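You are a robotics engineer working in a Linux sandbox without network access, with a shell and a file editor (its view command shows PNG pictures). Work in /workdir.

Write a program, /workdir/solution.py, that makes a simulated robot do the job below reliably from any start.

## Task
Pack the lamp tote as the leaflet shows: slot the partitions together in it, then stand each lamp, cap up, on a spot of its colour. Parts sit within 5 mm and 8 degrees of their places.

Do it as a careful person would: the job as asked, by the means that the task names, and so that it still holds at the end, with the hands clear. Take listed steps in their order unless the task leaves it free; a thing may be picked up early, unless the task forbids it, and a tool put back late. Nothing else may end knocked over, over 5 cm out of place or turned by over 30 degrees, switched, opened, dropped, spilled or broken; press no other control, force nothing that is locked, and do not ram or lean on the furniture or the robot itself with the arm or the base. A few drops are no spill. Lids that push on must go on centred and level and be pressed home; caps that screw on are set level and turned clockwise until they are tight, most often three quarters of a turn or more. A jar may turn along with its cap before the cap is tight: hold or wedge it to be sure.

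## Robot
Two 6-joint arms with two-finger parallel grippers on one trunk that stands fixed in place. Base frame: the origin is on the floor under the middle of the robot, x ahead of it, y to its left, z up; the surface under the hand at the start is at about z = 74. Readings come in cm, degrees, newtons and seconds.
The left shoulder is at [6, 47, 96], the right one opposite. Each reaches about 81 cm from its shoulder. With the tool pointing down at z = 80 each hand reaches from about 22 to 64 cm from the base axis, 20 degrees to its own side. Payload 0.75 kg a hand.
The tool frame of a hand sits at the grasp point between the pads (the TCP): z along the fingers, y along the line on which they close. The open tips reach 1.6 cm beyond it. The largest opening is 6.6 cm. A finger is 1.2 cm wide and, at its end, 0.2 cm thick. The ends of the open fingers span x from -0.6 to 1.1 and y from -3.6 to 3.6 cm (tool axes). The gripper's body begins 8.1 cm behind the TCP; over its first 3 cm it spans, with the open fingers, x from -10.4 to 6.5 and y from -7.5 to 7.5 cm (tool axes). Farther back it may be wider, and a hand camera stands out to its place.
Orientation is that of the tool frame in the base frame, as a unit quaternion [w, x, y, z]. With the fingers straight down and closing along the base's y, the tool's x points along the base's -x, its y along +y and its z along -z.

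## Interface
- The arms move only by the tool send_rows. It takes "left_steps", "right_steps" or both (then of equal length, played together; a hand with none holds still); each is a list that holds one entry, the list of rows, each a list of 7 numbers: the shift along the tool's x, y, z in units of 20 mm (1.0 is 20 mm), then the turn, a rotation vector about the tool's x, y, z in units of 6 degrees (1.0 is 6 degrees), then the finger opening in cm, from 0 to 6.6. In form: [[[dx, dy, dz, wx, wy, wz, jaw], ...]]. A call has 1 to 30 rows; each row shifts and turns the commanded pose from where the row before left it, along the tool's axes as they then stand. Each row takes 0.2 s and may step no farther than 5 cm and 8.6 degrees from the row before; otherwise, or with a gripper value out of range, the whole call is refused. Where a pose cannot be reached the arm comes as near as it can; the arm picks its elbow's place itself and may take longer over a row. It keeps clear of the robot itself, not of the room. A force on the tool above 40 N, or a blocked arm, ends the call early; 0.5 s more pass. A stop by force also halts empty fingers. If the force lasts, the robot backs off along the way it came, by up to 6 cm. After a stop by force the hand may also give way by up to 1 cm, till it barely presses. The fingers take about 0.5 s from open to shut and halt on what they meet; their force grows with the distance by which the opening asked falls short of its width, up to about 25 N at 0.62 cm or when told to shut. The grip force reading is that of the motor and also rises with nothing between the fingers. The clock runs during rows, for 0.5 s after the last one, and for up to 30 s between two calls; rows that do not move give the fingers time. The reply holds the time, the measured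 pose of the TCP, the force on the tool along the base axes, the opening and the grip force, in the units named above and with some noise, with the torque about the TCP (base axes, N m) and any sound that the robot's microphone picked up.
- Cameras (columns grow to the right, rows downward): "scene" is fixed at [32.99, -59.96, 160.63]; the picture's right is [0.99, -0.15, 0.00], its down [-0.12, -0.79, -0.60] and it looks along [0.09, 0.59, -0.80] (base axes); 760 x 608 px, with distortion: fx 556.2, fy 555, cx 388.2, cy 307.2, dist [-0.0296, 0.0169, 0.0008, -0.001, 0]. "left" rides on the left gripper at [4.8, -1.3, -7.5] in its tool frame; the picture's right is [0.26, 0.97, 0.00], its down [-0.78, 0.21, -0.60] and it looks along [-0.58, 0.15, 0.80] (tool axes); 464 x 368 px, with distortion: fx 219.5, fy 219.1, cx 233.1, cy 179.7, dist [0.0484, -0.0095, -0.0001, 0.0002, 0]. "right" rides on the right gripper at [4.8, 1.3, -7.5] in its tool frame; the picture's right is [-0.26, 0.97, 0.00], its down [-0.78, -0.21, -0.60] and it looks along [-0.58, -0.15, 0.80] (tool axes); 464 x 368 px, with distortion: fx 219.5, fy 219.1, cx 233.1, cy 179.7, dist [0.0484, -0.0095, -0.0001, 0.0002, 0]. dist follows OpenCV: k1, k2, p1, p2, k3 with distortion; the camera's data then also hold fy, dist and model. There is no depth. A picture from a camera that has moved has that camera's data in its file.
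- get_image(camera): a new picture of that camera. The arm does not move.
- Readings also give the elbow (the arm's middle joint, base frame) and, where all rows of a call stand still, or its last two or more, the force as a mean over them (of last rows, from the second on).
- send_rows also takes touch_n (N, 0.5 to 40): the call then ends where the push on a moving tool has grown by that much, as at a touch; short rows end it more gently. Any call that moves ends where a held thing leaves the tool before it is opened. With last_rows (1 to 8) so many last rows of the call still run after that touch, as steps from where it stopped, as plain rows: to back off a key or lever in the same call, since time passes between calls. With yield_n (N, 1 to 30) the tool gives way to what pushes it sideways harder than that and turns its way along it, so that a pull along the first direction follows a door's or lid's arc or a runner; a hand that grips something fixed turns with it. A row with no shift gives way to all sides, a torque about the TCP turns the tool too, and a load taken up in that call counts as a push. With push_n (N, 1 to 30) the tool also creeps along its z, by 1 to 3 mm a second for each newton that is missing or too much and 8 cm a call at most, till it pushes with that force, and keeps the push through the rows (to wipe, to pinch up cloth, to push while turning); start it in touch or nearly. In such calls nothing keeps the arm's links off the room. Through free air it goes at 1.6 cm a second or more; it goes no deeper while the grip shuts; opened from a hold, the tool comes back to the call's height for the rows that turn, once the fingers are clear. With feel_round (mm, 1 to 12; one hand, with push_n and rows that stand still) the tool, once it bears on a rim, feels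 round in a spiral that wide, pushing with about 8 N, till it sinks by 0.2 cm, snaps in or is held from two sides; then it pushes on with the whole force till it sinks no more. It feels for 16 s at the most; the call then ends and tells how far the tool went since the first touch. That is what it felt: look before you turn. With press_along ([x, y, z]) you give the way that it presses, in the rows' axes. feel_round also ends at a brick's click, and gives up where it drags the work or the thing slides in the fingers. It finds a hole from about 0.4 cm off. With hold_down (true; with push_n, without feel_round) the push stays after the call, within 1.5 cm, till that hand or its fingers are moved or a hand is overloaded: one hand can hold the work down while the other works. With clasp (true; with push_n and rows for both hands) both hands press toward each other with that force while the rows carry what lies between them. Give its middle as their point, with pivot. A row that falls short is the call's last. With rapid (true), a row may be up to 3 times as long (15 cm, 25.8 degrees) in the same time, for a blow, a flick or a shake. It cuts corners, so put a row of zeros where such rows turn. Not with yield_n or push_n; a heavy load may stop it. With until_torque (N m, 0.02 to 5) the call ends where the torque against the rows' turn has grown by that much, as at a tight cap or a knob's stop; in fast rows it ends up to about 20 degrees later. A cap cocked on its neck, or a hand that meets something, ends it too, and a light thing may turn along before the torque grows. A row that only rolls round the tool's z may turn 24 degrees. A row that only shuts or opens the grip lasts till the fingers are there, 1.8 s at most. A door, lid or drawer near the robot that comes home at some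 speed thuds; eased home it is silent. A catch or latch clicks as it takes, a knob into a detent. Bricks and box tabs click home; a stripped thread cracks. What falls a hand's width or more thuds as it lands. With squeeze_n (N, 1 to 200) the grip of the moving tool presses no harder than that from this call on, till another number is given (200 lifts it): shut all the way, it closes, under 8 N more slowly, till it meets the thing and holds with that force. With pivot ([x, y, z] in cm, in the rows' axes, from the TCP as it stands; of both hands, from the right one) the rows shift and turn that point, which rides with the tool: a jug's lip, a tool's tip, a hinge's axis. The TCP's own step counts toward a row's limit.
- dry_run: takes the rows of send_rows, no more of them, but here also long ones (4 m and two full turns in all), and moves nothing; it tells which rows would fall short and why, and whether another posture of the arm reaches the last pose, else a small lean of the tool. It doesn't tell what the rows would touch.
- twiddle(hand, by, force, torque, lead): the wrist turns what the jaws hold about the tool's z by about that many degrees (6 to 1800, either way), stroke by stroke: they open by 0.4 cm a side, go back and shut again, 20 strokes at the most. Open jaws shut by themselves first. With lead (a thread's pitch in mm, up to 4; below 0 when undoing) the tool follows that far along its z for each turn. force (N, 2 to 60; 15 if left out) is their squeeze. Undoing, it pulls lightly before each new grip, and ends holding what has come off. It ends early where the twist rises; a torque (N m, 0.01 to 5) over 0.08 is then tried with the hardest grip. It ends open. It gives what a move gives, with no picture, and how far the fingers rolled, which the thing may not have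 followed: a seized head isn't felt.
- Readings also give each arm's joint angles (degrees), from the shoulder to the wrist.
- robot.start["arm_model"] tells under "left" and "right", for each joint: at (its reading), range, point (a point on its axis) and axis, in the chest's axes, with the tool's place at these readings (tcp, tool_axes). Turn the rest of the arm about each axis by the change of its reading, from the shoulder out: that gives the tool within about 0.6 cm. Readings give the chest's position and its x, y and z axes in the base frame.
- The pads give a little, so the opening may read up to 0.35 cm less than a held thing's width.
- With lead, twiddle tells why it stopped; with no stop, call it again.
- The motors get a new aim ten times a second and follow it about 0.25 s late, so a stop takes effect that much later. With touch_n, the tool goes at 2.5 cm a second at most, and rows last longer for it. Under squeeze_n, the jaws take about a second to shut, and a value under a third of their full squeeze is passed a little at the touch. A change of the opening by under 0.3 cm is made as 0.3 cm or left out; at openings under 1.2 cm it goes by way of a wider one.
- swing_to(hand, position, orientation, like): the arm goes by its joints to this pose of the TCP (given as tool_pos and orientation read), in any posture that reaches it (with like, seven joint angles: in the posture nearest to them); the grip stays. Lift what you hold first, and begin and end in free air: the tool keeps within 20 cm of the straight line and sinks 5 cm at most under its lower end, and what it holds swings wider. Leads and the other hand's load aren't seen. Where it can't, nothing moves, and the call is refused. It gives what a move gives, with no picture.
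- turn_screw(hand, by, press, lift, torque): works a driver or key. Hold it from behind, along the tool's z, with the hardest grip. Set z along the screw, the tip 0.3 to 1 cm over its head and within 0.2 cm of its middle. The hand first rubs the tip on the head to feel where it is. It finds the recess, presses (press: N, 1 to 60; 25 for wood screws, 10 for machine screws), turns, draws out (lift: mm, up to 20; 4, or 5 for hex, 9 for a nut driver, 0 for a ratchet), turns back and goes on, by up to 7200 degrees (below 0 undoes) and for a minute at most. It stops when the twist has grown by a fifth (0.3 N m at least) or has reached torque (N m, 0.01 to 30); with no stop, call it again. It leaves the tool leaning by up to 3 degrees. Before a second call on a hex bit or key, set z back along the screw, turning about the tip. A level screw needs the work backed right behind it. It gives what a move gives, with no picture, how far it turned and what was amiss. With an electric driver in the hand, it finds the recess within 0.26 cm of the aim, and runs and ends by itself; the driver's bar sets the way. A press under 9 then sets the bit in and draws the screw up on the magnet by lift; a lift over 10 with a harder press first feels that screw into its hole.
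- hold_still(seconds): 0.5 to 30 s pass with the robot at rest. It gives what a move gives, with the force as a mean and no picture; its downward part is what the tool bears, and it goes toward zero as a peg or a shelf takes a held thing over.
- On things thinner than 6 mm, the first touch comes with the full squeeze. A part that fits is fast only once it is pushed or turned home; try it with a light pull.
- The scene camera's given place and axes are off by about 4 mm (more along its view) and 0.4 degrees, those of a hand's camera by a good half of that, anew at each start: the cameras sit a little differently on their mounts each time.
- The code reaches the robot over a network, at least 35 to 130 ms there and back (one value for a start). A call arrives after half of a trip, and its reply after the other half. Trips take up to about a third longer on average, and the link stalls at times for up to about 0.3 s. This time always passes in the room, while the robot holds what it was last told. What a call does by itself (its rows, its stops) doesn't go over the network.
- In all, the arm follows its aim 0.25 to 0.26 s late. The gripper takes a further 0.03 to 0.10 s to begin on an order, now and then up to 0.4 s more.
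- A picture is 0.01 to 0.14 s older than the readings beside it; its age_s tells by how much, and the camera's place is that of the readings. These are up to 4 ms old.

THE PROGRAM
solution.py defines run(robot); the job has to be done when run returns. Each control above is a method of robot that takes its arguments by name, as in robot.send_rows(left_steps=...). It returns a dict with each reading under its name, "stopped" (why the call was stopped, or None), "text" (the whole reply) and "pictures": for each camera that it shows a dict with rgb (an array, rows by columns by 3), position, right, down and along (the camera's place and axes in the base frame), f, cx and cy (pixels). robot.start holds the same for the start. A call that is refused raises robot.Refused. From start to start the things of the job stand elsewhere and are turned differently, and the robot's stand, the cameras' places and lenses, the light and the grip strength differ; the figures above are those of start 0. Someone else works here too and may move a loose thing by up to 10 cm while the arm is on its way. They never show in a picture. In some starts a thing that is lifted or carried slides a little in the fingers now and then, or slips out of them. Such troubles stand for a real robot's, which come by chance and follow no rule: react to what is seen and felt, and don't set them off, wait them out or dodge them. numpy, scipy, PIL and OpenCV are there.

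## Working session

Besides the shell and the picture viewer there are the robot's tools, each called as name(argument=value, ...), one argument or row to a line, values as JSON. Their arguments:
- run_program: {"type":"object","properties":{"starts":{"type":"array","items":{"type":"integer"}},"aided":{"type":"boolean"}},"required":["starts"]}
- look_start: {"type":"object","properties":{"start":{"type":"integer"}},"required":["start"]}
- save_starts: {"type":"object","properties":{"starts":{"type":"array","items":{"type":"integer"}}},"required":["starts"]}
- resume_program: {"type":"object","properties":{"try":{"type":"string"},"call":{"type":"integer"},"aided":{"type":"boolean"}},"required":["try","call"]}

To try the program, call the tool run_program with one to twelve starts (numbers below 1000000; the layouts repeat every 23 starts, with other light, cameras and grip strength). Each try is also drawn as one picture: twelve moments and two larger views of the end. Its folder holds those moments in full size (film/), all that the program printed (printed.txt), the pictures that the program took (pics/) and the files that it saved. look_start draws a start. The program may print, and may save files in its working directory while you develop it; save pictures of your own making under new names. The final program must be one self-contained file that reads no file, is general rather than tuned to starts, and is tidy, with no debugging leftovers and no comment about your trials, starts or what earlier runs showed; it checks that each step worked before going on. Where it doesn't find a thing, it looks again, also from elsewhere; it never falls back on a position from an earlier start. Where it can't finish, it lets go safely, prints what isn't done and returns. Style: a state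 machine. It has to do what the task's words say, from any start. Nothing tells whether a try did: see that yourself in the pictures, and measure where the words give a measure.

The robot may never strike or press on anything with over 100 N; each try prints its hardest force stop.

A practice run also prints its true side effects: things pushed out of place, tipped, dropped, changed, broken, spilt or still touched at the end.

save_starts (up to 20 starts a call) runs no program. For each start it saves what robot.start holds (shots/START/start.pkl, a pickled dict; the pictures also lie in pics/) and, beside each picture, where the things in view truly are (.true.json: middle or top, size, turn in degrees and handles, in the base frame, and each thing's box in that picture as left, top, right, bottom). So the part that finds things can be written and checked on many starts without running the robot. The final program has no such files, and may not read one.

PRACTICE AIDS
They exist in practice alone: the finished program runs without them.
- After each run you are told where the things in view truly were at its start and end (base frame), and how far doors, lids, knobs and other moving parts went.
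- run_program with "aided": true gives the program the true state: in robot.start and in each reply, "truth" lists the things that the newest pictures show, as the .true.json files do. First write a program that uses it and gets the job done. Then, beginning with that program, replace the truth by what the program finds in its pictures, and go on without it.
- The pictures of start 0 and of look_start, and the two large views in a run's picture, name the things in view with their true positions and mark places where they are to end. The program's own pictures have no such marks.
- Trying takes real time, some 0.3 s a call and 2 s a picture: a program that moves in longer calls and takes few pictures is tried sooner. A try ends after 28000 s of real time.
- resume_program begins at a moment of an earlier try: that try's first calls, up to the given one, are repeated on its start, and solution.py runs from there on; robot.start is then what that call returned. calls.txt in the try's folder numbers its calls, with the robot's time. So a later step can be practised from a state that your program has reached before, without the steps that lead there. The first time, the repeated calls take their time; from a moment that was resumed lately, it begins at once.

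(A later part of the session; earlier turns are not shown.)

```bash
cd /workdir; cat src/a_*.py src/b_*.py src/c_*.py
```

```text
"""Pack the lamp tote: long partition, four short partitions, then the ten lamps.

The arms are soft and read their own pose some degrees off, so the program first calibrates them
on the tote's spots, finds every part by fitting its shape to the hand cameras' pictures, and
servoes each move with the joints' friction taken up.  Lengths are in cm, angles in radians.
"""
import functools
import itertools

import cv2
import numpy as np
from scipy.interpolate import PchipInterpolator
from scipy.spatial.distance import cdist
from scipy.spatial.transform import Rotation

DEG = np.pi / 180
UP = np.array([0.0, 0.0, 1.0])
TABLE_Z = 74.0


# ---------------------------------------------------------------- poses

def unit(v):
    v = np.asarray(v, float)
    return v / np.maximum(np.linalg.norm(v, axis=-1, keepdims=True), 1e-12)


def rot(v):
    return cv2.Rodrigues(np.asarray(v, float))[0]


def rotvec(R):
    return Rotation.from_matrix(R).as_rotvec()


def pose(R=None, p=(0, 0, 0)):
    T = np.eye(4)
    if R is not None:
        T[:3, :3] = R
    T[:3, 3] = p
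    return T


def inv(T):
    return pose(T[:3, :3].T, -T[:3, :3].T @ T[:3, 3])


def apply(T, P):
    return np.asarray(P, float) @ T[:3, :3].T + T[:3, 3]


def flat_pose(x, y, yaw, z=TABLE_Z):
    return pose(rot([0, 0, yaw]), [x, y, z])


def flat_of(T):
    return np.array([T[0, 3], T[1, 3], np.arctan2(T[1, 0], T[0, 0])])


def shifted(T, d):
    return pose(T[:3, :3], T[:3, 3] + d)


def twisted(T, x):
    """T turned by x[:3] about its own origin and shifted by x[3:], both along the outer axes."""
    return pose(rot(x[:3]) @ T[:3, :3], T[:3, 3] + x[3:])


def twist_between(A, B):
    """The x for which twisted(A, x) is B."""
    return np.r_[rotvec(B[:3, :3] @ A[:3, :3].T), B[:3, 3] - A[:3, 3]]


def spread(turn, shift):
    """Covariance of a twist from standard deviations in degrees and cm."""
    return np.diag(np.r_[np.ones(3) * turn * DEG, np.ones(3) * shift] ** 2)


def seen_from(frame, cov, origin):
    """A twist's covariance, given about a frame's origin and axes, about origin and the outer axes."""
    A = np.kron(np.eye(2), frame[:3, :3])
    A[3:, :3] = np.cross(origin - frame[:3, 3], np.eye(3)) @ frame[:3, :3]
    return A @ cov @ A.T


def distance(A, B):
    return np.linalg.norm(A[:3, 3] - B[:3, 3])


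def wrap(a):
    return (a + np.pi) % (2 * np.pi) - np.pi


def heading(a):
    return np.array([np.cos(a), np.sin(a), 0.0])


def tool_axes(azimuth, tilt, flipped=False):
    """Fingers leaning by tilt toward azimuth, jaws level; the camera trails unless flipped."""
    R = rot([0, 0, azimuth]) @ rot([0, -tilt, 0])
    return R @ np.diag([1.0, -1, -1] if flipped else [-1.0, 1, -1])


def grid(*axes):
    return np.stack(np.meshgrid(*axes, indexing='ij'), -1).reshape(-1, len(axes)).astype(float)


# ---------------------------------------------------------------- kinematics

JOINTS = [0, 1, 3, 4, 5, 6]
LINK_TO_TOOL = np.array([[0.0, 0, 1], [0, 1, 0], [-1, 0, 0]])


def turn_x(a):
    c, s = np.cos(a), np.sin(a)
    return np.array([[1, 0, 0], [0, c, -s], [0, s, c]])


def turn_y(a):
    c, s = np.cos(a), np.sin(a)
    return np.array([[c, 0, s], [0, 1, 0], [-s, 0, c]])


def turn_z(a):
    c, s = np.cos(a), np.sin(a)
    return np.array([[c, -s, 0], [s, c, 0], [0, 0, 1]])


class Chain:
    """Geometry of one arm: waist, shoulder, elbow and a three-axis wrist."""

    def __init__(self, start, side):
        model = start['arm_model'][side]
        points = np.array(model['point'])
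        at = np.array(model['at'])[JOINTS] * DEG
        self.mirror = np.sign(model['axis'][0][2])
        self.shoulder = points[1] + np.round(start['chest position'])
        upper = points[3] - points[1]
        self.upper = np.linalg.norm(upper)
        self.fore = np.linalg.norm(points[5] - points[3])
        self.hand = np.linalg.norm(model['tcp'] - points[5])
        self.crank = np.arctan2(upper @ heading(self.mirror * at[0]), upper[2]) - at[1]
        self.low, self.high = np.array(model['range'])[JOINTS].T * DEG

    def frames(self, q):
        """Tool pose, elbow, wrist and the six joint axes."""
        base = turn_z(self.mirror * q[0])
        lean = q[1] + self.crank
        elbow = self.shoulder + self.upper * base @ [np.sin(lean), 0, np.cos(lean)]
        fore = base @ turn_y(q[1] + q[2] - np.pi / 2)
        wrist = elbow + self.fore * fore[:, 0]
        link = fore @ turn_x(self.mirror * q[3]) @ turn_y(q[4])
        R = link @ turn_x(self.mirror * q[5]) @ LINK_TO_TOOL
        axes = np.array([self.mirror * UP, base[:, 1], base[:, 1], self.mirror * fore[:, 0],
                         link[:, 1], self.mirror * link[:, 0]])
        return pose(R, wrist + self.hand * link[:, 0]), elbow, wrist, axes

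    def fk(self, q):
        return self.frames(q)[0]

    def jacobian(self, q):
        T, elbow, wrist, axes = self.frames(q)
        pivots = np.array([self.shoulder, self.shoulder, elbow, wrist, wrist, wrist])
        return np.vstack([axes.T, np.cross(axes, T[:3, 3] - pivots).T])

    def ik(self, T):
        """Joint angles with the elbow up and the wrist bent down, or None beyond reach."""
        w = T[:3, 3] - self.hand * T[:3, 2] - self.shoulder
        d = np.linalg.norm(w)
        c = (d * d - self.upper ** 2 - self.fore ** 2) / (2 * self.upper * self.fore)
        if abs(c) >= 1:
            return None
        bend, waist = np.arccos(c), np.arctan2(w[1], w[0])
        lean = np.arctan2(np.hypot(w[0], w[1]), w[2]) - np.arctan2(
            self.fore * np.sin(bend), self.upper + self.fore * c)
        q1, q2 = lean - self.crank, bend + self.crank
        M = (turn_z(waist) @ turn_y(q1 + q2 - np.pi / 2)).T @ T[:3, :3] @ LINK_TO_TOOL.T
        return np.array([self.mirror * waist, q1, q2, self.mirror * np.arctan2(M[1, 0], -M[2, 0]),
                         np.arccos(np.clip(M[0, 0], -1, 1)),
                         self.mirror * np.arctan2(M[0, 1], M[0, 2])])

    def read(self, reply, side):
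        """Joint angles, sharpened by the finer reading of the tool's place."""
        q = np.array(reply[side + '_joint angles'])[JOINTS] * DEG
        w, x, y, z = reply[side + '_orientation']
        T = pose(Rotation.from_quat([x, y, z, w]).as_matrix(), reply[side + '_tool_pos'])
        weight = 1 / np.r_[[0.04 * DEG] * 3, [0.01] * 3]
        A = np.vstack([self.jacobian(q) * weight[:, None], np.eye(6) / (0.04 * DEG)])
        b = np.r_[twist_between(self.fk(q), T) * weight, np.zeros(6)]
        return q + np.linalg.lstsq(A, b, rcond=None)[0]


# ---------------------------------------------------------------- pictures

COLOURS = ['red', 'yellow', 'green', 'blue', 'white']
MAT_RGB = np.array([93.0, 116.0, 99.0])
# Weights on red, green and blue for the contrasts that outlines are looked for in.
BRIGHT = np.array([1.0, 1.0, 1.0]) / 3
NOT_MAT = np.array([1.0, -2.0, 1.0])
BROWN = np.array([1.0, -0.3, -0.7])
PAINT = np.array([[0.6, -0.5, -0.1], [0.4, 0.2, -0.6], [-0.7, 0.9, -0.2], [-0.4, -0.3, 0.7],
                  [0.9, -1.0, 0.7]])
# A finger as two convex pieces: tool x, distance from the pad, tool z.
FINGER = [np.array([[0.55, 0, 1.6], [-0.55, 0, 1.6], [0.55, 0.22, 1.6], [-0.55, 0.22, 1.6],
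                    [1.5, 0.4, -3.9], [2.0, 2.4, -5.7], [-2.9, 0.5, -5.8], [-2.9, 2.4, -5.8]]),
          np.array([[x, y, z] for y in (0.4, 2.4) for x, z in
                    ((1.4, -3.7), (2.5, -4.4), (2.95, -5.1), (2.9, -5.8), (2.0, -6.9), (-2.0, -6.9))])]


def ramp(x, a, b):
    return np.clip((x - a) / (b - a), 0, 1)


class View:
    """A picture, balanced on the green mat, with its lens and the camera's pose T."""

    def __init__(self, picture, gain=None):
        self.K = np.array([[picture['f'], 0, picture['cx']],
                           [0, picture.get('fy', picture['f']), picture['cy']], [0, 0, 1.0]])
        self.dist = np.array(picture.get('dist', np.zeros(5)), float)
        u, _, v = np.linalg.svd(np.array([picture['right'], picture['down'], picture['along']]).T)
        self.T = pose(u @ v, picture['position'])
        rgb = cv2.GaussianBlur(np.asarray(picture['rgb'], np.float32)[..., :3], (0, 0), 0.7)
        self.size = np.array(rgb.shape[1::-1])
        log = np.log(rgb + 4)
        green = log[..., 1] - (log[..., 0] + log[..., 2]) / 2
        mat = (green > 0.11) & (green < 0.33) & (abs(log[..., 0] - log[..., 2]) < 0.3) & (rgb[..., 1] > 55)
        if mat.mean() > 0.04:
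            gain = MAT_RGB / np.median(rgb[mat], axis=0)
        self.gain = np.ones(3) if gain is None else gain
        self.rgb = rgb * self.gain.astype(np.float32)
        self.blocked = np.zeros(rgb.shape[:2], np.uint8)
        self.doubt = spread(0.5, 0.5)
        self._kinds = None

    def project(self, P):
        """Pixels of world points; points behind or far beside the lens fall outside the picture."""
        c = (np.asarray(P, float) - self.T[:3, 3]) @ self.T[:3, :3]
        z = np.maximum(c[..., 2], 1e-3)
        x, y = c[..., 0] / z, c[..., 1] / z
        r = np.minimum(x * x + y * y, 2.5)
        k1, k2, p1, p2, k3 = self.dist[:5]
        g = 1 + r * (k1 + r * (k2 + r * k3))
        uv = np.stack([self.K[0, 0] * (x * g + p2 * r) + self.K[0, 2],
                       self.K[1, 1] * (y * g + p1 * r) + self.K[1, 2]], -1)
        near = r < 2.5
        uv[..., 0] += near * self.K[0, 0] * 2 * x * (p1 * y + p2 * x)
        uv[..., 1] += near * self.K[1, 1] * 2 * y * (p1 * y + p2 * x)
        return np.clip(uv, -2e4, 2e4)

    def on_level(self, uv, z):
        """Where the rays of these pixels meet the level z."""
        n = cv2.undistortPoints(np.asarray(uv, float).reshape(-1, 1, 2), self.K, self.dist)[:, 0]
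        d = np.c_[n, np.ones(len(n))] @ self.T[:3, :3].T
        return self.T[:3, 3] + d * ((z - self.T[2, 3]) / np.minimum(d[:, 2], -1e-3))[:, None]

    def lookup(self, image, uv):
        """The image's values at these pixels and whether each is in the picture and unblocked."""
        ij = np.rint(uv).astype(int)
        inside = (ij >= 2).all(-1) & (ij < self.size - 2).all(-1)
        i, j = np.clip(ij[..., 0], 0, self.size[0] - 1), np.clip(ij[..., 1], 0, self.size[1] - 1)
        return image[j, i], inside & (self.blocked[j, i] == 0)

    def sees(self, P):
        return self.lookup(self.blocked, self.project(P))[1]

    def block(self, corners, margin=3):
        """Mask out the picture of a convex body."""
        pairs = np.array(list(itertools.combinations(range(len(corners)), 2)))
        t = np.linspace(0, 1, 6)[:, None, None]
        P = (corners[pairs[:, 0]] * t + corners[pairs[:, 1]] * (1 - t)).reshape(-1, 3)
        P = P[(P - self.T[:3, 3]) @ self.T[:3, 2] > 0.5]
        if len(P) > 2:
            hull = cv2.convexHull(np.rint(self.project(P)).astype(np.int32))
            cv2.fillConvexPoly(self.blocked, hull, 1)
            cv2.polylines(self.blocked, [hull], True, 1, 2 * margin)

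    def block_balls(self, balls):
        local = (balls[:, :3] - self.T[:3, 3]) @ self.T[:3, :3]
        for c, uv, r in zip(local, self.project(balls[:, :3]), balls[:, 3]):
            if c[2] > 0.5 * np.linalg.norm(c) and c[2] > r:
                size = self.K[0, 0] * r * np.linalg.norm(c) / c[2] ** 2
                cv2.circle(self.blocked, tuple(np.rint(uv).astype(int).tolist()), int(size) + 2, 1, -1)

    def block_fingers(self, tool, jaw, margin=4):
        for side in (-1, 1):
            for piece in FINGER:
                self.block(apply(tool, (piece + [0, jaw / 2, 0]) * [1, side, 1]), margin)

    def kind(self, name):
        """How surely each pixel shows a paint colour, the mat, card or plain grey (0 to 1)."""
        if self._kinds is None:
            rgb = cv2.GaussianBlur(self.rgb, (0, 0), 0.7)
            log = np.log(rgb + 4)
            u, v = log[..., 0] - log[..., 1], log[..., 2] - log[..., 1]
            top, green = rgb.max(-1), -(u + v) / 2
            lit = ramp(top, 22, 36)
            plain = ramp(green, 0.14, 0.08) * ramp(abs(u - v), 0.42, 0.3)
            self._kinds = {
                'red': ramp(u, 0.5, 0.75) * ramp(u + v, 0.1, 0.35) * lit,
                'yellow': ramp(-v - 2 * u, 0.2, 0.5) * ramp(u, -0.15, -0.03) * ramp(v, -0.6, -0.8) * lit,
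                'green': ramp(u, -0.4, -0.6) * ramp(v, -0.2, -0.4) * lit,
                'blue': ramp(v - u, 0.45, 0.7) * ramp(v, 0.12, 0.28) * lit,
                'white': plain * ramp(top, 70, 105),
                'plain': plain,
                'mat': ramp(green, 0.08, 0.14) * ramp(green, 0.5, 0.36) * ramp(u, -0.03, -0.1)
                * ramp(v, 0.12, 0.02) * lit,
                'card': ramp(u - v, 0.3, 0.48) * ramp(u, 0.04, 0.13) * ramp(u + v, 0.25, 0.05)
                * ramp(-v - 2 * u, 0.65, 0.4) * lit}
        return self._kinds[name]


def propose(views, marks, places, count, apart, level=TABLE_Z):
    """The places (x, y, yaw) at which a body's marks best show their kinds, with their scores."""
    c, s = np.cos(places[:, 2:]), np.sin(places[:, 2:])
    total, seen = np.zeros(len(places)), np.zeros(len(places))
    for kind, M in marks:
        P = np.stack([places[:, :1] + c * M[:, 0] - s * M[:, 1], places[:, 1:2] + s * M[:, 0] + c * M[:, 1],
                      np.broadcast_to(level + M[:, 2], (len(places), len(M)))], -1).astype(np.float32)
        for view in views:
            value, ok = view.lookup(view.kind(kind), view.project(P))
            total += (value * ok).sum(1)
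            seen += ok.sum(1)
    score = total / (seen + 0.3 * sum(len(M) for _, M in marks))
    found = []
    while len(found) < count and score.max() > 0:
        k = score.argmax()
        found.append((flat_pose(*places[k], level), score[k]))
        score[(np.linalg.norm(places[:, :2] - places[k, :2], axis=1) < apart)
              & (abs(wrap(places[:, 2] - places[k, 2])) < 0.5)] = 0
    return found


# ---------------------------------------------------------------- fitting outlines

class Outline:
    """Sample points of a body's edges, in its own frame.

    Each has a tangent, a direction toward the side on which its contrast is higher, that
    contrast, and how far off (in pixels) such an edge is expected to be read.
    """

    def __init__(self):
        self.rows = []

    def points(self, P, tangent, inward, contrast, noise=0.5):
        P = np.atleast_2d(P)
        parts = [np.broadcast_to(x, P.shape) for x in (P, tangent, inward, contrast)]
        self.rows.append(np.hstack(parts + [np.full((len(P), 1), noise)]))

    def line(self, a, b, inward, contrast, noise=0.5, step=0.5):
        a, b = np.array(a, float), np.array(b, float)
        n = max(1, int(np.linalg.norm(b - a) / step))
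        self.points(a + (b - a) * ((np.arange(n) + 0.5) / n)[:, None], unit(b - a), inward, contrast, noise)

    def table(self):
        return np.vstack(self.rows) if self.rows else np.zeros((0, 13))


def box(T, low, high):
    return T, np.array(low, float), np.array(high, float)


def hidden(eye, P, boxes):
    """Which points one of the boxes hides from the eye."""
    out = np.zeros(len(P), bool)
    for T, low, high in boxes:
        Ti = inv(T)
        e = apply(Ti, eye)
        d = apply(Ti, P) - e
        d[abs(d) < 1e-9] = 1e-9
        a, b = (low + 0.02 - e) / d, (high - 0.02 - e) / d
        enter, leave = np.minimum(a, b).max(1), np.maximum(a, b).min(1)
        out |= (enter < leave) & (leave > 0) & (enter < 1)
    return out


class Probe:
    """A body's outline laid over a view, with the edge strength along each sample's normal."""

    STEP = 0.5

    def __init__(self, view, shape, T, boxes, reach):
        eye = view.T[:3, 3]
        S = shape.outline(apply(inv(T), eye)).table()
        P = apply(T, S[:, :3])
        keep = view.sees(P) & ~hidden(eye, P, list(boxes) + (shape.boxes(T) if shape.hides_itself else []))
        S, P = S[keep], P[keep]
        uv = view.project(P)
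        along = unit(view.project(P + 0.02 * S[:, 3:6] @ T[:3, :3].T) - uv)
        normal = along[:, ::-1] * [1, -1]
        inward = view.project(P + 0.02 * S[:, 6:9] @ T[:3, :3].T) - uv
        normal *= np.where((normal * inward).sum(1) < 0, -1, 1)[:, None]
        gradient = np.stack([((view.project(P + 0.01 * e) - uv) * normal).sum(1) / 0.01 for e in np.eye(3)], 1)
        self.J = np.hstack([np.cross(P - T[:3, 3], gradient), gradient])
        self.noise, self.uv, self.normal, self.samples, self.n = S[:, 12], uv, normal, S, len(S)
        self.s = np.arange(-reach - 1, reach + 1.01, self.STEP)
        self.strength = np.zeros((self.n, len(self.s)))
        if self.n:
            offsets = np.r_[self.s[0] - self.STEP, self.s, self.s[-1] + self.STEP]
            Q = (uv[:, None] + normal[:, None] * offsets[:, None])
            profile = sum(cv2.remap(view.rgb, (Q + t * along[:, None]).astype(np.float32), None,
                                    cv2.INTER_LINEAR, borderMode=cv2.BORDER_REPLICATE)
                          for t in (-1.2, 0, 1.2)) / 3
            value = (profile * S[:, None, 9:12]).sum(-1)
            level = profile[:, 1:-1].mean(-1) + 25
            self.strength = (value[:, 2:] - value[:, :-2]) / level * view.lookup(view.blocked, Q[:, 1:-1])[1]

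    def scores(self, twists, blur):
        """Mean edge evidence with the body moved by each twist."""
        evidence = ramp(self.strength, 0.015, 0.06).astype(np.float32)
        evidence = cv2.GaussianBlur(evidence, (0, 1), blur / self.STEP, sigmaY=0.01)
        k = np.rint((twists @ self.J.T - self.s[0]) / self.STEP).astype(int)
        ok = (k >= 0) & (k < len(self.s))
        return (evidence[np.arange(self.n), np.clip(k, 0, len(self.s) - 1)] * ok).mean(1)

    def matches(self, width):
        """Offset of the likeliest edge on each normal, and how clear it is (0 to 1)."""
        D = self.strength
        peak = (D[:, 1:-1] >= D[:, :-2]) & (D[:, 1:-1] > D[:, 2:]) & (D[:, 1:-1] > 0.018)
        merit = peak * np.minimum(D[:, 1:-1], 0.1) * np.exp(-0.5 * (self.s[1:-1] / width) ** 2)
        k, i = merit.argmax(1) + 1, np.arange(self.n)
        a, b, c = D[i, k - 1], D[i, k], D[i, k + 1]
        fine = np.clip(0.5 * (a - c) / np.minimum(a - 2 * b + c, -1e-9), -0.5, 0.5)
        return self.s[k] + fine * self.STEP, (merit.max(1) > 0) * ramp(b, 0.01, 0.05)


class Fit:
    """The pose T of a body that best lays its outline on the edges in some views.

    cov is the doubt of the first guess as a twist.  With private set, each camera may also be off
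    by its view's doubt.  share is the part of the outline in sight that found its edge.
    """

    CORRELATED = 8.0

    def __init__(self, views, shape, guess, cov, boxes=(), private=False, search=True):
        self.views, self.shape, self.boxes, self.guess = views, shape, boxes, guess
        self.cov = cov + 1e-10 * np.eye(6)
        self.private = private
        self.x = np.zeros(6 + 6 * len(views))
        self.prior = np.zeros((len(self.x), len(self.x)))
        self.prior[:6, :6] = np.linalg.inv(self.cov)
        for k, view in enumerate(views):
            doubt = seen_from(view.T, view.doubt, guess[:3, 3]) * private
            self.prior[6 + 6 * k:12 + 6 * k, 6 + 6 * k:12 + 6 * k] = np.linalg.inv(doubt + 1e-12 * np.eye(6))
        if search:
            self.search()
        for width in (2.5, 1.8, 1.3, 1.1):
            self.refine(width)
        self.T = twisted(guess, self.x[:6])

    def good(self, share=0.5, hits=25):
        return self.share >= share and self.hits >= hits

    def seen_pose(self, k):
        return twisted(self.guess, self.x[:6] + self.x[6 + 6 * k:12 + 6 * k])

    def probes(self, reach):
        return [Probe(v, self.shape, self.seen_pose(k), self.boxes, reach) for k, v in enumerate(self.views)]

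    def search(self):
        """Narrow a cloud of twists drawn from the doubt down to the best supported one."""
        probes = [p for p in self.probes(14) if p.n]
        if not probes:
            return
        total = sum(p.n for p in probes)
        pixels = max(np.sqrt(np.median(((p.J @ self.cov) * p.J).sum(1))) for p in probes)
        rng = np.random.default_rng(0)
        root = np.linalg.cholesky(self.cov)
        cloud = np.vstack([np.zeros(6), rng.normal(size=(900, 6)) * 1.3])
        for scale in (0.45, 0.25, 0.14, 0.08):
            blur = float(np.clip(pixels * scale, 0.6, 3.0))
            score = sum(p.scores(cloud @ root.T, blur) * p.n for p in probes) / total
            best = cloud[np.argsort(0.003 * (cloud ** 2).sum(1) - score)[:25]]
            cloud = np.vstack([best, np.repeat(best, 16, 0) + rng.normal(size=(400, 6)) * scale])
        self.x[:6] = root @ best[0]

    def refine(self, width):
        probes = self.probes(2.5 * width)
        J, found, clear, noise = np.zeros((0, len(self.x))), [], [], []
        for k, probe in enumerate(probes):
            rows = np.zeros((probe.n, len(self.x)))
            rows[:, :6] = rows[:, 6 + 6 * k:12 + 6 * k] = probe.J
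            offset, weight = probe.matches(width)
            J, found = np.vstack([J, rows]), np.r_[found, offset]
            clear, noise = np.r_[clear, weight], np.r_[noise, probe.noise]
        step = np.zeros(len(self.x))
        for _ in range(5):
            miss = found - J @ step
            weight = clear / (1 + (miss / (0.5 * width)) ** 2) ** 2 / noise ** 2 / self.CORRELATED
            data = J.T @ (J * weight[:, None])
            step = np.linalg.solve(data + self.prior, J.T @ (weight * found) - self.prior @ self.x)
        self.x = self.x + step
        hits = (clear > 0.2) & (abs(found - J @ step) < np.maximum(1.0, 0.08 * np.linalg.norm(J[:, 3:6], axis=1)))
        self.hits, self.seen = int(hits.sum()), len(hits)
        self.share = self.hits / max(self.seen, 1)
        self.info = data[:6, :6]
        self.pull = J[:, :6].T @ (weight * (found - J @ step))
        self.doubt = np.linalg.inv(data + self.prior)[:6, :6]
```

```bash
cd /workdir; cat src/d_*.py src/e_*.py src/f_*.py
```

```text
# ---------------------------------------------------------------- shapes

PITCH = 5.7
# A hand takes things at this distance from its tool point, toward the fingertips.
PAD = 0.8


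def grip_at(point, tilt, flipped):
    """The tool's pose with the pads at a point and the fingers leaning toward x."""
    R = tool_axes(0, tilt * DEG, flipped)
    return pose(R, np.array(point) - PAD * R[:, 2])


class Shape:
    """What all bodies offer: boxes that cover them, marks of colour, and an outline as seen from an eye."""

    round, hides_itself = False, True


class Tote(Shape):
    """Origin under its middle, x along its length toward the white spots."""

    name = 'tote'
    HALF = np.array([14.55, 6.0])
    HEIGHT, WALL, FLOOR, SPOT = 5.4, 0.38, 0.46, 1.39

    def spot(self, colour, row):
        return np.array([(colour - 2) * PITCH, row * PITCH / 2, self.FLOOR])

    def marks(self):
        rim = np.array([out * (far - 0.2) + along * half * t + UP * self.HEIGHT
                        for out, along, far, half in self.sides() for t in (-0.8, 0, 0.8)])
        return [('plain', rim)] + [(name, np.array([self.spot(k, row) + [d, 0, 0] for row, d in grid((-1, 1), (-0.6, 0.6))]))
                                   for k, name in enumerate(COLOURS)]

    def sides(self):
        for axis, sign in itertools.product((0, 1), (-1, 1)):
            yield np.eye(3)[axis] * sign, np.eye(3)[1 - axis], self.HALF[axis], self.HALF[1 - axis]

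    def boxes(self, T):
        walls = []
        for out, along, far, half in self.sides():
            a, b = out * (far - self.WALL) - along * half, out * far + along * half + UP * self.HEIGHT
            walls.append(box(T, np.minimum(a, b), np.maximum(a, b)))
        return walls + [box(T, (x - 0.3, -0.55, 0), (x + 0.3, 0.55, self.HEIGHT)) for x in (-13.9, 13.9)]

    def outline(self, eye):
        edges = Outline()
        top = UP * self.HEIGHT
        for out, along, far, half in self.sides():
            a, b = out * far - along * (half - 0.5), out * far + along * (half - 0.5)
            facing = (eye @ out - far) / np.linalg.norm(eye - out * far - along * (eye @ along))
            if facing > 0.12:
                edges.line(a + top, b + top, -out, BRIGHT, 0.6)
                edges.line(a, b, UP, NOT_MAT, 1.0)
            elif facing < 0.02:
                edges.line(a + top, b + top, -out, NOT_MAT)
            if facing < -0.1:
                edges.line(a + top - out * self.WALL, b + top - out * self.WALL, out, BRIGHT, 0.6)
        for corner in grid((-1, 1), (-1, 1)):
            beyond = eye[:2] * corner - self.HALF
            if beyond.max() > 0.5 and beyond.min() < 0:
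                foot = np.r_[corner * self.HALF, 0]
                edges.line(foot + 0.8 * UP, foot + top - 0.4 * UP, np.r_[-corner, 0], NOT_MAT, 0.6)
        ring = np.array([heading(a) for a in np.arange(20) * np.pi / 10])
        for colour, row in itertools.product(range(5), (-1, 1)):
            edges.points(self.spot(colour, row) + self.SPOT * ring, np.cross(UP, ring), -ring,
                         BRIGHT if COLOURS[colour] == 'white' else PAINT[colour], 0.3)
        return edges


class Plate(Shape):
    """A partition.  Origin in the middle of its lower edge, x along it."""

    hides_itself = False
    HALF_THICK, HEIGHT = 0.15, 5.0
    JAW, SQUEEZE, HELD = 2.2, 200, (0.1, 0.6)
    TURNS = [np.eye(4), pose(turn_z(np.pi))]

    def __init__(self, name, length, slots, slots_up):
        self.name, self.half, self.slots = name, length / 2, slots if slots_up else []
        rim = [(-self.half, 0), (self.half, 0), (self.half, 4.2), (self.half - 0.35, 5)]
        for s in sorted(slots, reverse=True):
            rim += [(s + 0.58, 5), (s + 0.22, 4.2), (s + 0.22, 2.5), (s - 0.22, 2.5), (s - 0.22, 4.2), (s - 0.58, 5)]
        rim += [(0.35 - self.half, 5), (-self.half, 4.2)]
        self.rim = np.array([[x, 0, z] for x, z in rim] if slots_up else [[x, 0, 5 - z] for x, z in rim[::-1]], float)

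    def boxes(self, T):
        return [box(T, (-self.half, -self.HALF_THICK, 0), (self.half, self.HALF_THICK, self.HEIGHT))]

    def balls(self):
        along = np.linspace(0.4 - self.half, self.half - 0.4, int(self.half * 1.5))
        return grid(along, [0], [0.4, 2.5, 4.6], [0.4])

    def grips(self):
        """Ways to take it by its faces, from the upper edge, with what each costs, cheapest first."""
        along = [x for x in np.arange(-12.6, 12.7, 0.6 if self.half < 10 else 1.2)
                 if abs(x) < self.half - 0.6 and all(abs(x - s) > 1.1 for s in self.slots)]
        return sorted(((grip_at((x, 0, self.HEIGHT - depth), tilt, flipped),
                        (tilt / 35) ** 2 + (x / 12) ** 2 + 1.5 - depth + 0.3 * flipped)
                       for x, depth, tilt, flipped in itertools.product(along, (1.5, 1.0), range(0, 61, 10), (0, 1))),
                      key=lambda grip: grip[1])

    def entry(self, grip):
        """Poses, from its place, through which it goes in, and after which of them to look.

        The long one has little play lengthwise: its far end goes in first and feels for the wall.
        """
        if not self.slots:
            return [(pose(None, h * UP), check) for h, check in ((5.5, False), (4.0, True), (2.0, False), (-0.05, True))]
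        far = -np.sign(grip[0, 3] + 1e-6)
        return [(pose(turn_y(far * dip / (2 * self.half)), [far * shift, 0, h]), check) for shift, h, dip, check in
                ((-0.15, 5.5, 0, False), (-0.15, 4.95, 1.0, True), (0.22, 4.95, 1.0, False), (0.2, 4.1, 0, True),
                 (0.05, 2.2, 0, False), (0, -0.05, 0, True))]

    def marks(self):
        return [('card', grid(np.linspace(0.7 - self.half, self.half - 0.7, 7), [0], [1.7, 4.0]))]

    def outline(self, eye):
        edges = Outline()
        across = np.array([0.0, 1, 0])
        for a, b in zip(self.rim, np.roll(self.rim, -1, 0)):
            out = unit(np.cross(across, b - a))
            in_slot = abs(a[0]) < self.half - 1 and min(a[2], b[2]) > 0.5 and max(a[2], b[2]) < 4.5
            if in_slot and abs(eye[0] - a[0]) > 0.5 * abs(eye[1]):
                continue
            for side in (-1, 1):
                if (eye[1] * side > self.HALF_THICK) != (out @ (eye - a) > 0):
                    face = across * side * self.HALF_THICK
                    edges.line(a + face, b + face, -out - across * side, BROWN, 0.8 if in_slot else 0.4, 0.35)
        return edges


class Holder(Shape):
    """The wooden foot in which partitions stand at first, with those that are still in it."""

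    BASE, TOP = 0.8, 2.2

    def __init__(self, name, half, seats, plate):
        self.name, self.half, self.plate = name, np.array(half), plate
        self.seats = [pose(None, [0, y, self.BASE]) for y in seats]

    def boxes(self, T):
        rails = [box(T @ seat, (1 - self.half[0], y - 0.3, 0), (self.half[0] - 1, y + 0.3, self.TOP - self.BASE))
                 for seat in self.seats for y in (-0.52, 0.52)]
        return rails + [box(T, np.r_[-self.half, 0], np.r_[self.half, self.BASE])]

    def marks(self):
        inner, outer = self.half - 0.7, self.half + 1.2
        corners = grid((-1, 1), (-1, 1))
        return [('card', np.c_[grid((-1, 0, 1), (-1, 0, 1)) * inner, np.full(9, self.BASE)]),
                ('mat', np.c_[corners * outer, np.zeros(4)])]

    def outline(self, eye):
        edges = Outline()
        for axis, sign in itertools.product((0, 1), (-1, 1)):
            out, along = np.eye(3)[axis] * sign, np.eye(3)[1 - axis] * (self.half[1 - axis] - 0.3)
            facing = eye @ out > self.half[axis]
            middle = out * self.half[axis] + UP * (0 if facing else self.BASE)
            edges.line(middle - along, middle + along, UP if facing else -out, BROWN, 0.9 if facing else 0.4)
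        return edges


class Group(Shape):
    """Several bodies, each with its pose in a common frame, seen as one."""

    def __init__(self, members):
        self.members = members

    def boxes(self, T):
        return [b for shape, local in self.members for b in shape.boxes(T @ local)]

    def marks(self):
        return [(kind, apply(local, M)) for shape, local in self.members for kind, M in shape.marks()]

    def outline(self, eye):
        edges = Outline()
        for shape, local in self.members:
            S = shape.outline(apply(inv(local), eye)).table()
            edges.rows.append(np.hstack([apply(local, S[:, :3]), S[:, 3:6] @ local[:3, :3].T,
                                         S[:, 6:9] @ local[:3, :3].T, S[:, 9:]]))
        return edges


class Lamp(Shape):
    """Origin in the middle of its face, z toward the cap."""

    round, hides_itself = True, False
    GLASS = np.array([[0, 1.9], [0.15, 2.2], [0.5, 2.43], [1.0, 2.5], [1.6, 2.43], [2.5, 2.15], [4.8, 1.4]])
    CAP, NECK, SHOULDER, HEIGHT, SEAL = 1.3, 4.85, 7.0, 7.7, 1.1
    JAW, SQUEEZE, HELD = 4.2, 14, (1.9, 3.0)
    TURNS = [pose(turn_z(a * DEG)) for a in range(0, 360, 15)]

    def __init__(self, colour):
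        self.colour, self.name = colour, COLOURS[colour] + ' lamp'
        self.z = np.r_[np.linspace(0, 1.6, 160, endpoint=False), np.linspace(1.6, 4.8, 160)]
        profile = PchipInterpolator(*self.GLASS.T)
        self.r, self.slope = profile(self.z), profile(self.z, 1)

    def boxes(self, T):
        return [box(T, (-r, -r, a), (r, r, b)) for a, b, r in
                ((0, 2.3, 2.5), (2.3, 3.6, 2.15), (3.6, self.NECK, 1.7), (self.NECK, self.HEIGHT, self.CAP))]

    def balls(self):
        ring = [np.r_[1.45 * heading(a)[:2], 1.05, 1.05] for a in np.arange(10) * np.pi / 5]
        return np.array(ring + [[0, 0, 3.2, 2.0], [0, 0, 6.3, 1.4]])

    def grips(self):
        """Ways to take it by the cap, with what each costs, cheapest first."""
        return sorted(((grip_at((0, 0, 6.0), tilt, flipped), (tilt / 35) ** 2 + (tilt > 40) + 0.5 * flipped)
                       for tilt, flipped in itertools.product(range(0, 61, 10), (0, 1))), key=lambda grip: grip[1])

    def entry(self, _):
        return [(pose(None, h * UP), check) for h, check in ((5.5, False), (3.2, False), (-0.05, True))]

    def marks(self):
        return [(COLOURS[self.colour], np.array([[1.7, 0, 1], [-1.7, 0, 1], [0, 1.7, 1], [0, -1.7, 1], [0, 0, 2.5]])),
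                ('plain', np.array([[0, 0, 6.0], [0, 0, 7.2]])), ('mat', grid((-2.8, 2.8), (-2.8, 2.8), [0]))]

    def outline(self, eye):
        edges = Outline()
        far = max(np.hypot(eye[0], eye[1]), 1e-3)
        toward = np.array([eye[0], eye[1], 0]) / far if far > 1e-3 else heading(0)
        aside = np.cross(UP, toward)

        def around(cosine, side):
            return np.outer(cosine, toward) + np.outer(side * np.sqrt(1 - cosine ** 2), aside)

        paint = PAINT[self.colour]
        grazing = (self.r + self.slope * (eye[2] - self.z)) / far
        fine = np.interp(np.linspace(-1, 1, 60), grazing[::-1], self.z[::-1])
        z = np.unique(np.r_[fine, self.z[abs(grazing) < 1]])
        cosine = np.clip(np.interp(z, self.z, grazing), -1, 1)
        for side in (-1, 1):
            radial = around(cosine, side)
            P = radial * np.interp(z, self.z, self.r)[:, None] + np.outer(z, UP)
            way = np.r_[0, np.cumsum(np.linalg.norm(np.diff(P, axis=0), axis=1))]
            k = np.unique(np.searchsorted(way, np.arange(0.15, way[-1], 0.3)))
            normal = unit(radial[k] - np.outer(np.interp(z[k], self.z, self.slope), UP))
            behind = np.linalg.norm(np.cross(unit(eye - P[k]), UP * 6.2 - P[k]), axis=1) < self.CAP + 0.25
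            free = ~behind | (z[k] > 4) & (eye[2] - 6 < far)
            if free.any():
                edges.points(P[k][free], unit(np.cross(normal, eye - P[k]))[free], -normal[free], paint, 0.4)
            if far > max(3.0, 0.5 * abs(eye[2] - 6)):
                flank = around(np.array([self.CAP / far]), side)[0]
                edges.line(self.CAP * flank + 5.6 * UP, self.CAP * flank + self.SHOULDER * UP, -flank, NOT_MAT, 0.7, 0.3)
        ring = np.array([heading(a) for a in np.arange(20) * np.pi / 10])
        if eye[2] > self.SHOULDER + 0.25 * far:
            seen = ring[ring @ toward * far > -1.2 * (eye[2] - self.SHOULDER)]
            edges.points(self.SEAL * seen + self.SHOULDER * UP, np.cross(UP, seen), seen, BRIGHT, 0.6)
        front = ring[ring @ toward * far > max(0.5 * far, 3)]
        if len(front) and COLOURS[self.colour] != 'white':
            edges.points(self.CAP * front + self.NECK * UP, np.cross(UP, front), front - UP, paint, 0.6)
        return edges


class Leaflet(Shape):
    """The leaning board.  Origin in the middle of its lower edge, x away from the robot."""

    name = 'leaflet'
    HALF, LENGTH = 21.05, 30.3
    BOARD = pose(turn_y(30 * DEG), [0, 0, 0.3])

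    def boxes(self, T):
        return [box(T @ self.BOARD, (0, -self.HALF, 0), (0.5, self.HALF, self.LENGTH)),
                box(T, (0, -self.HALF, 0), (20, self.HALF, 0.3))]

    def marks(self):
        along = np.linspace(-19, 19, 9)
        border = np.vstack([grid([0], along, [0.8]), grid([0], (-20, 20), (4, 8, 14, 20)), grid([0], along[1::2], [24])])
        return [('white', apply(self.BOARD, border)),
                ('mat', np.vstack([grid([-1.8], along, [0]), grid((1, 4), (-23, 23), [0])]))]

    def outline(self, eye):
        edges = Outline()
        a, b = apply(self.BOARD, grid([0], (-self.HALF, self.HALF), [0]))
        edges.line(a, b, self.BOARD[:3, 2], BRIGHT, 1.0, 1.0)
        for foot in (a, b):
            if (eye[1] - foot[1]) * foot[1] < 0:
                edges.line(foot, foot + 7 * self.BOARD[:3, 2], -foot * [0, 1, 0], BRIGHT, 1.0)
        return edges


TOTE, LEAFLET = Tote(), Leaflet()
LONG = Plate('long partition', 28.0, [PITCH * (k - 1.5) for k in range(4)], True)
SHORT = Plate('short partition', 11.0, [0.0], False)
HOLDERS = [Holder('narrow holder', (9, 2.5), [0], LONG), Holder('wide holder', (5, 8), [-6, -2, 2, 6], SHORT)]
LAMPS = [Lamp(k) for k in range(len(COLOURS))]


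# ---------------------------------------------------------------- calibration

SIDES = ('left', 'right')


class Rig:
    """Kalman estimate of the tote's place and of each arm's errors.

    Those of an arm are six joint offsets, a twist of its camera and a twist of its mount.
    """

    MISFIT = spread(0.15, 0.04)

    def __init__(self, start):
        self.chains = {side: Chain(start, side) for side in SIDES}
        self.seats = {side: inv(chain.fk(chain.read(start, side))) @ View(start['pictures'][side]).T
                      for side, chain in self.chains.items()}
        self.x = np.zeros(3 + 2 * 18)
        self.forget()

    def forget(self):
        arm = np.r_[np.array([1.0, 0.5, 0.5, 2.5, 2.5, 2.5]) * DEG, [0.2 * DEG] * 3, [0.2] * 3,
                    [0.15 * DEG] * 3, [0.2] * 3]
        self.P = np.diag(np.r_[1, 1, 1, arm, arm] ** 2)
        self.x[3:] = 0

    def errors(self, side):
        return self.x[3:].reshape(2, 3, 6)[SIDES.index(side)]

    def mount(self, side):
        twist, shoulder = self.errors(side)[2], self.chains[side].shoulder
        R = rot(twist[:3])
        return pose(R, shoulder - R @ shoulder + twist[3:])

    def tool(self, side, q):
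        return self.mount(side) @ self.chains[side].fk(q + self.errors(side)[0])

    def motors(self, side, T):
        q = self.chains[side].ik(inv(self.mount(side)) @ T)
        return None if q is None else q - self.errors(side)[0]

    def seat(self, side):
        return twisted(self.seats[side], self.errors(side)[1])

    def camera(self, side, q):
        return self.tool(side, q) @ self.seat(side)

    def motors_of(self, side, camera, near):
        """The motor angles, close to near, at which the camera's place reads as given."""
        chain, T, q = self.chains[side], camera @ inv(self.seats[side]), near
        weight = 1 / np.r_[[0.02 * DEG] * 3, [0.01] * 3]
        for _ in range(2):
            A = np.vstack([chain.jacobian(q) * weight[:, None], np.eye(6) / (0.5 * DEG)])
            b = np.r_[twist_between(chain.fk(q), T) * weight, (near - q) / (0.5 * DEG)]
            q = q + np.linalg.lstsq(A, b, rcond=None)[0]
        return q

    @property
    def tote(self):
        return flat_pose(*self.x[:3])

    def put_tote(self, T, shift=3.0, turn=10.0):
        self.x[:3] = flat_of(T)
        self.P[:3], self.P[:, :3] = 0, 0
        self.loosen_tote(shift, turn)

    def loosen_tote(self, shift, turn):
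        self.P[:3, :3] += np.diag(np.array([shift, shift, turn * DEG]) ** 2)

    def slopes(self, function):
        """How the pose that function gives twists with each estimated number."""
        here, H = function(), np.zeros((6, len(self.x)))
        for k in range(len(self.x)):
            self.x[k] += 1e-5
            H[:, k] = twist_between(here, function()) / 1e-5
            self.x[k] -= 1e-5
        return H

    def doubt(self, function):
        H = self.slopes(function)
        return H @ self.P @ H.T + self.MISFIT

    def tote_in(self, view):
        """Where the tote is expected, in the frame in which the view was placed."""
        return view.T @ inv(self.camera(view.side, view.q)) @ self.tote

    def learn(self, function, fit):
        """Take in a fit of the pose that function predicts."""
        soften = np.linalg.inv(np.eye(6) + fit.info @ self.MISFIT)
        info, pull = soften @ fit.info, soften @ fit.pull
        before, prior = self.x.copy(), np.linalg.inv(self.P)
        for _ in range(3):
            H = self.slopes(function)
            total = prior + H.T @ info @ H
            self.x += np.linalg.solve(total, H.T @ (pull - info @ twist_between(fit.T, function()))
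                                      - prior @ (self.x - before))
        P = np.linalg.inv(total)
        self.P = (P + P.T) / 2


# ---------------------------------------------------------------- room to move

FINGER_BALLS = 28


@functools.lru_cache(64)
def hand_balls(jaw):
    """Balls (x, y, z, radius) that cover the gripper, fingers first, in the tool's frame."""
    balls = []
    for z in (1.3, 0.7, 0.0, -0.9, -2.0, -3.3, -4.8):
        r = max(0.25, 0.1 + 0.15 * (1.6 - z))
        for x, side in itertools.product((0.55 + 0.17 * (1.6 - z) - r / 2, -0.55 - 0.33 * (1.6 - z) + r / 2), (-1, 1)):
            balls.append([x, side * (jaw / 2 + r - 0.04 * (1.6 - z) * (z > 0)), z, r])
    balls += [[x, side * (jaw / 2 + 1.1), -6.4, 1.7] for x in (-1.5, 1.5) for side in (-1, 1)]
    balls += [[x, y, -9.6, 2.0] for x in (-1.1, 1.1) for y in (-6.2, -3.1, 0, 3.1, 6.2)]
    balls += [[5.0, y, -8.6, 1.4] for y in (-1.3, 1.3)]
    balls += [[-9.2, y, -12.4, 3.1] for y in (-1, 1)]
    balls += [[-5.0, 0, -13, 2.5], [0, 0, -13.5, 4.4], [0, 0, -17, 4.4], [0, 0, -21, 4.4]]
    return np.array(balls)


def moved_balls(T, balls):
    return np.c_[apply(T, balls[:, :3]), balls[:, 3]]


def arm_balls(chain, T, q, hand):
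    """The hand's balls at the tool pose T, followed by those of the two long links."""
    _, elbow, wrist, _ = chain.frames(q)
    t = np.linspace(0, 1, 7)[:-1, None]
    links = np.vstack([elbow + (wrist - elbow) * t, chain.shoulder + (elbow - chain.shoulder) * t])
    return np.vstack([moved_balls(T, hand), np.c_[links, np.full(len(links), 5.0)]])


class Space:
    """Obstacles: the table up to a level, boxes, upright-in-their-frame posts, and balls."""

    def __init__(self, level, boxes=(), posts=(), balls=()):
        solids = list(boxes) + list(posts)
        self.level, self.balls = level, np.reshape(balls, (-1, 4))
        self.round = np.arange(len(solids)) >= len(boxes)
        self.axes = np.reshape([T[:3, :3] for T, _, _ in solids], (-1, 3, 3))
        self.middle = np.reshape([apply(T, (low + high) / 2) for T, low, high in solids], (-1, 3))
        self.half = np.reshape([(high - low) / 2 for _, low, high in solids], (-1, 3))

    def gaps(self, balls, limit=5.0):
        """Each ball's distance from the nearest obstacle, up to the limit."""
        P, r = balls[:, :3], balls[:, 3]
        gap = np.minimum(P[:, 2] - self.level - r, limit)
        extent = np.einsum('mij,mj->mi', abs(self.axes), self.half) + limit
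        close = (abs(P[:, None] - self.middle) < extent + r[:, None, None]).all(-1)
        i, m = np.nonzero(close)
        local = abs(np.einsum('nj,njk->nk', P[i] - self.middle[m], self.axes[m]))
        post = self.round[m]
        local[post, 0], local[post, 1] = np.hypot(local[post, 0], local[post, 1]), 0
        beyond = local - self.half[m]
        distance = np.linalg.norm(np.maximum(beyond, 0), axis=1) + np.minimum(beyond.max(1), 0)
        np.minimum.at(gap, i, distance - r[i])
        if len(self.balls):
            gap = np.minimum(gap, (cdist(P, self.balls[:, :3]) - self.balls[:, 3]).min(1) - r)
        return gap
```

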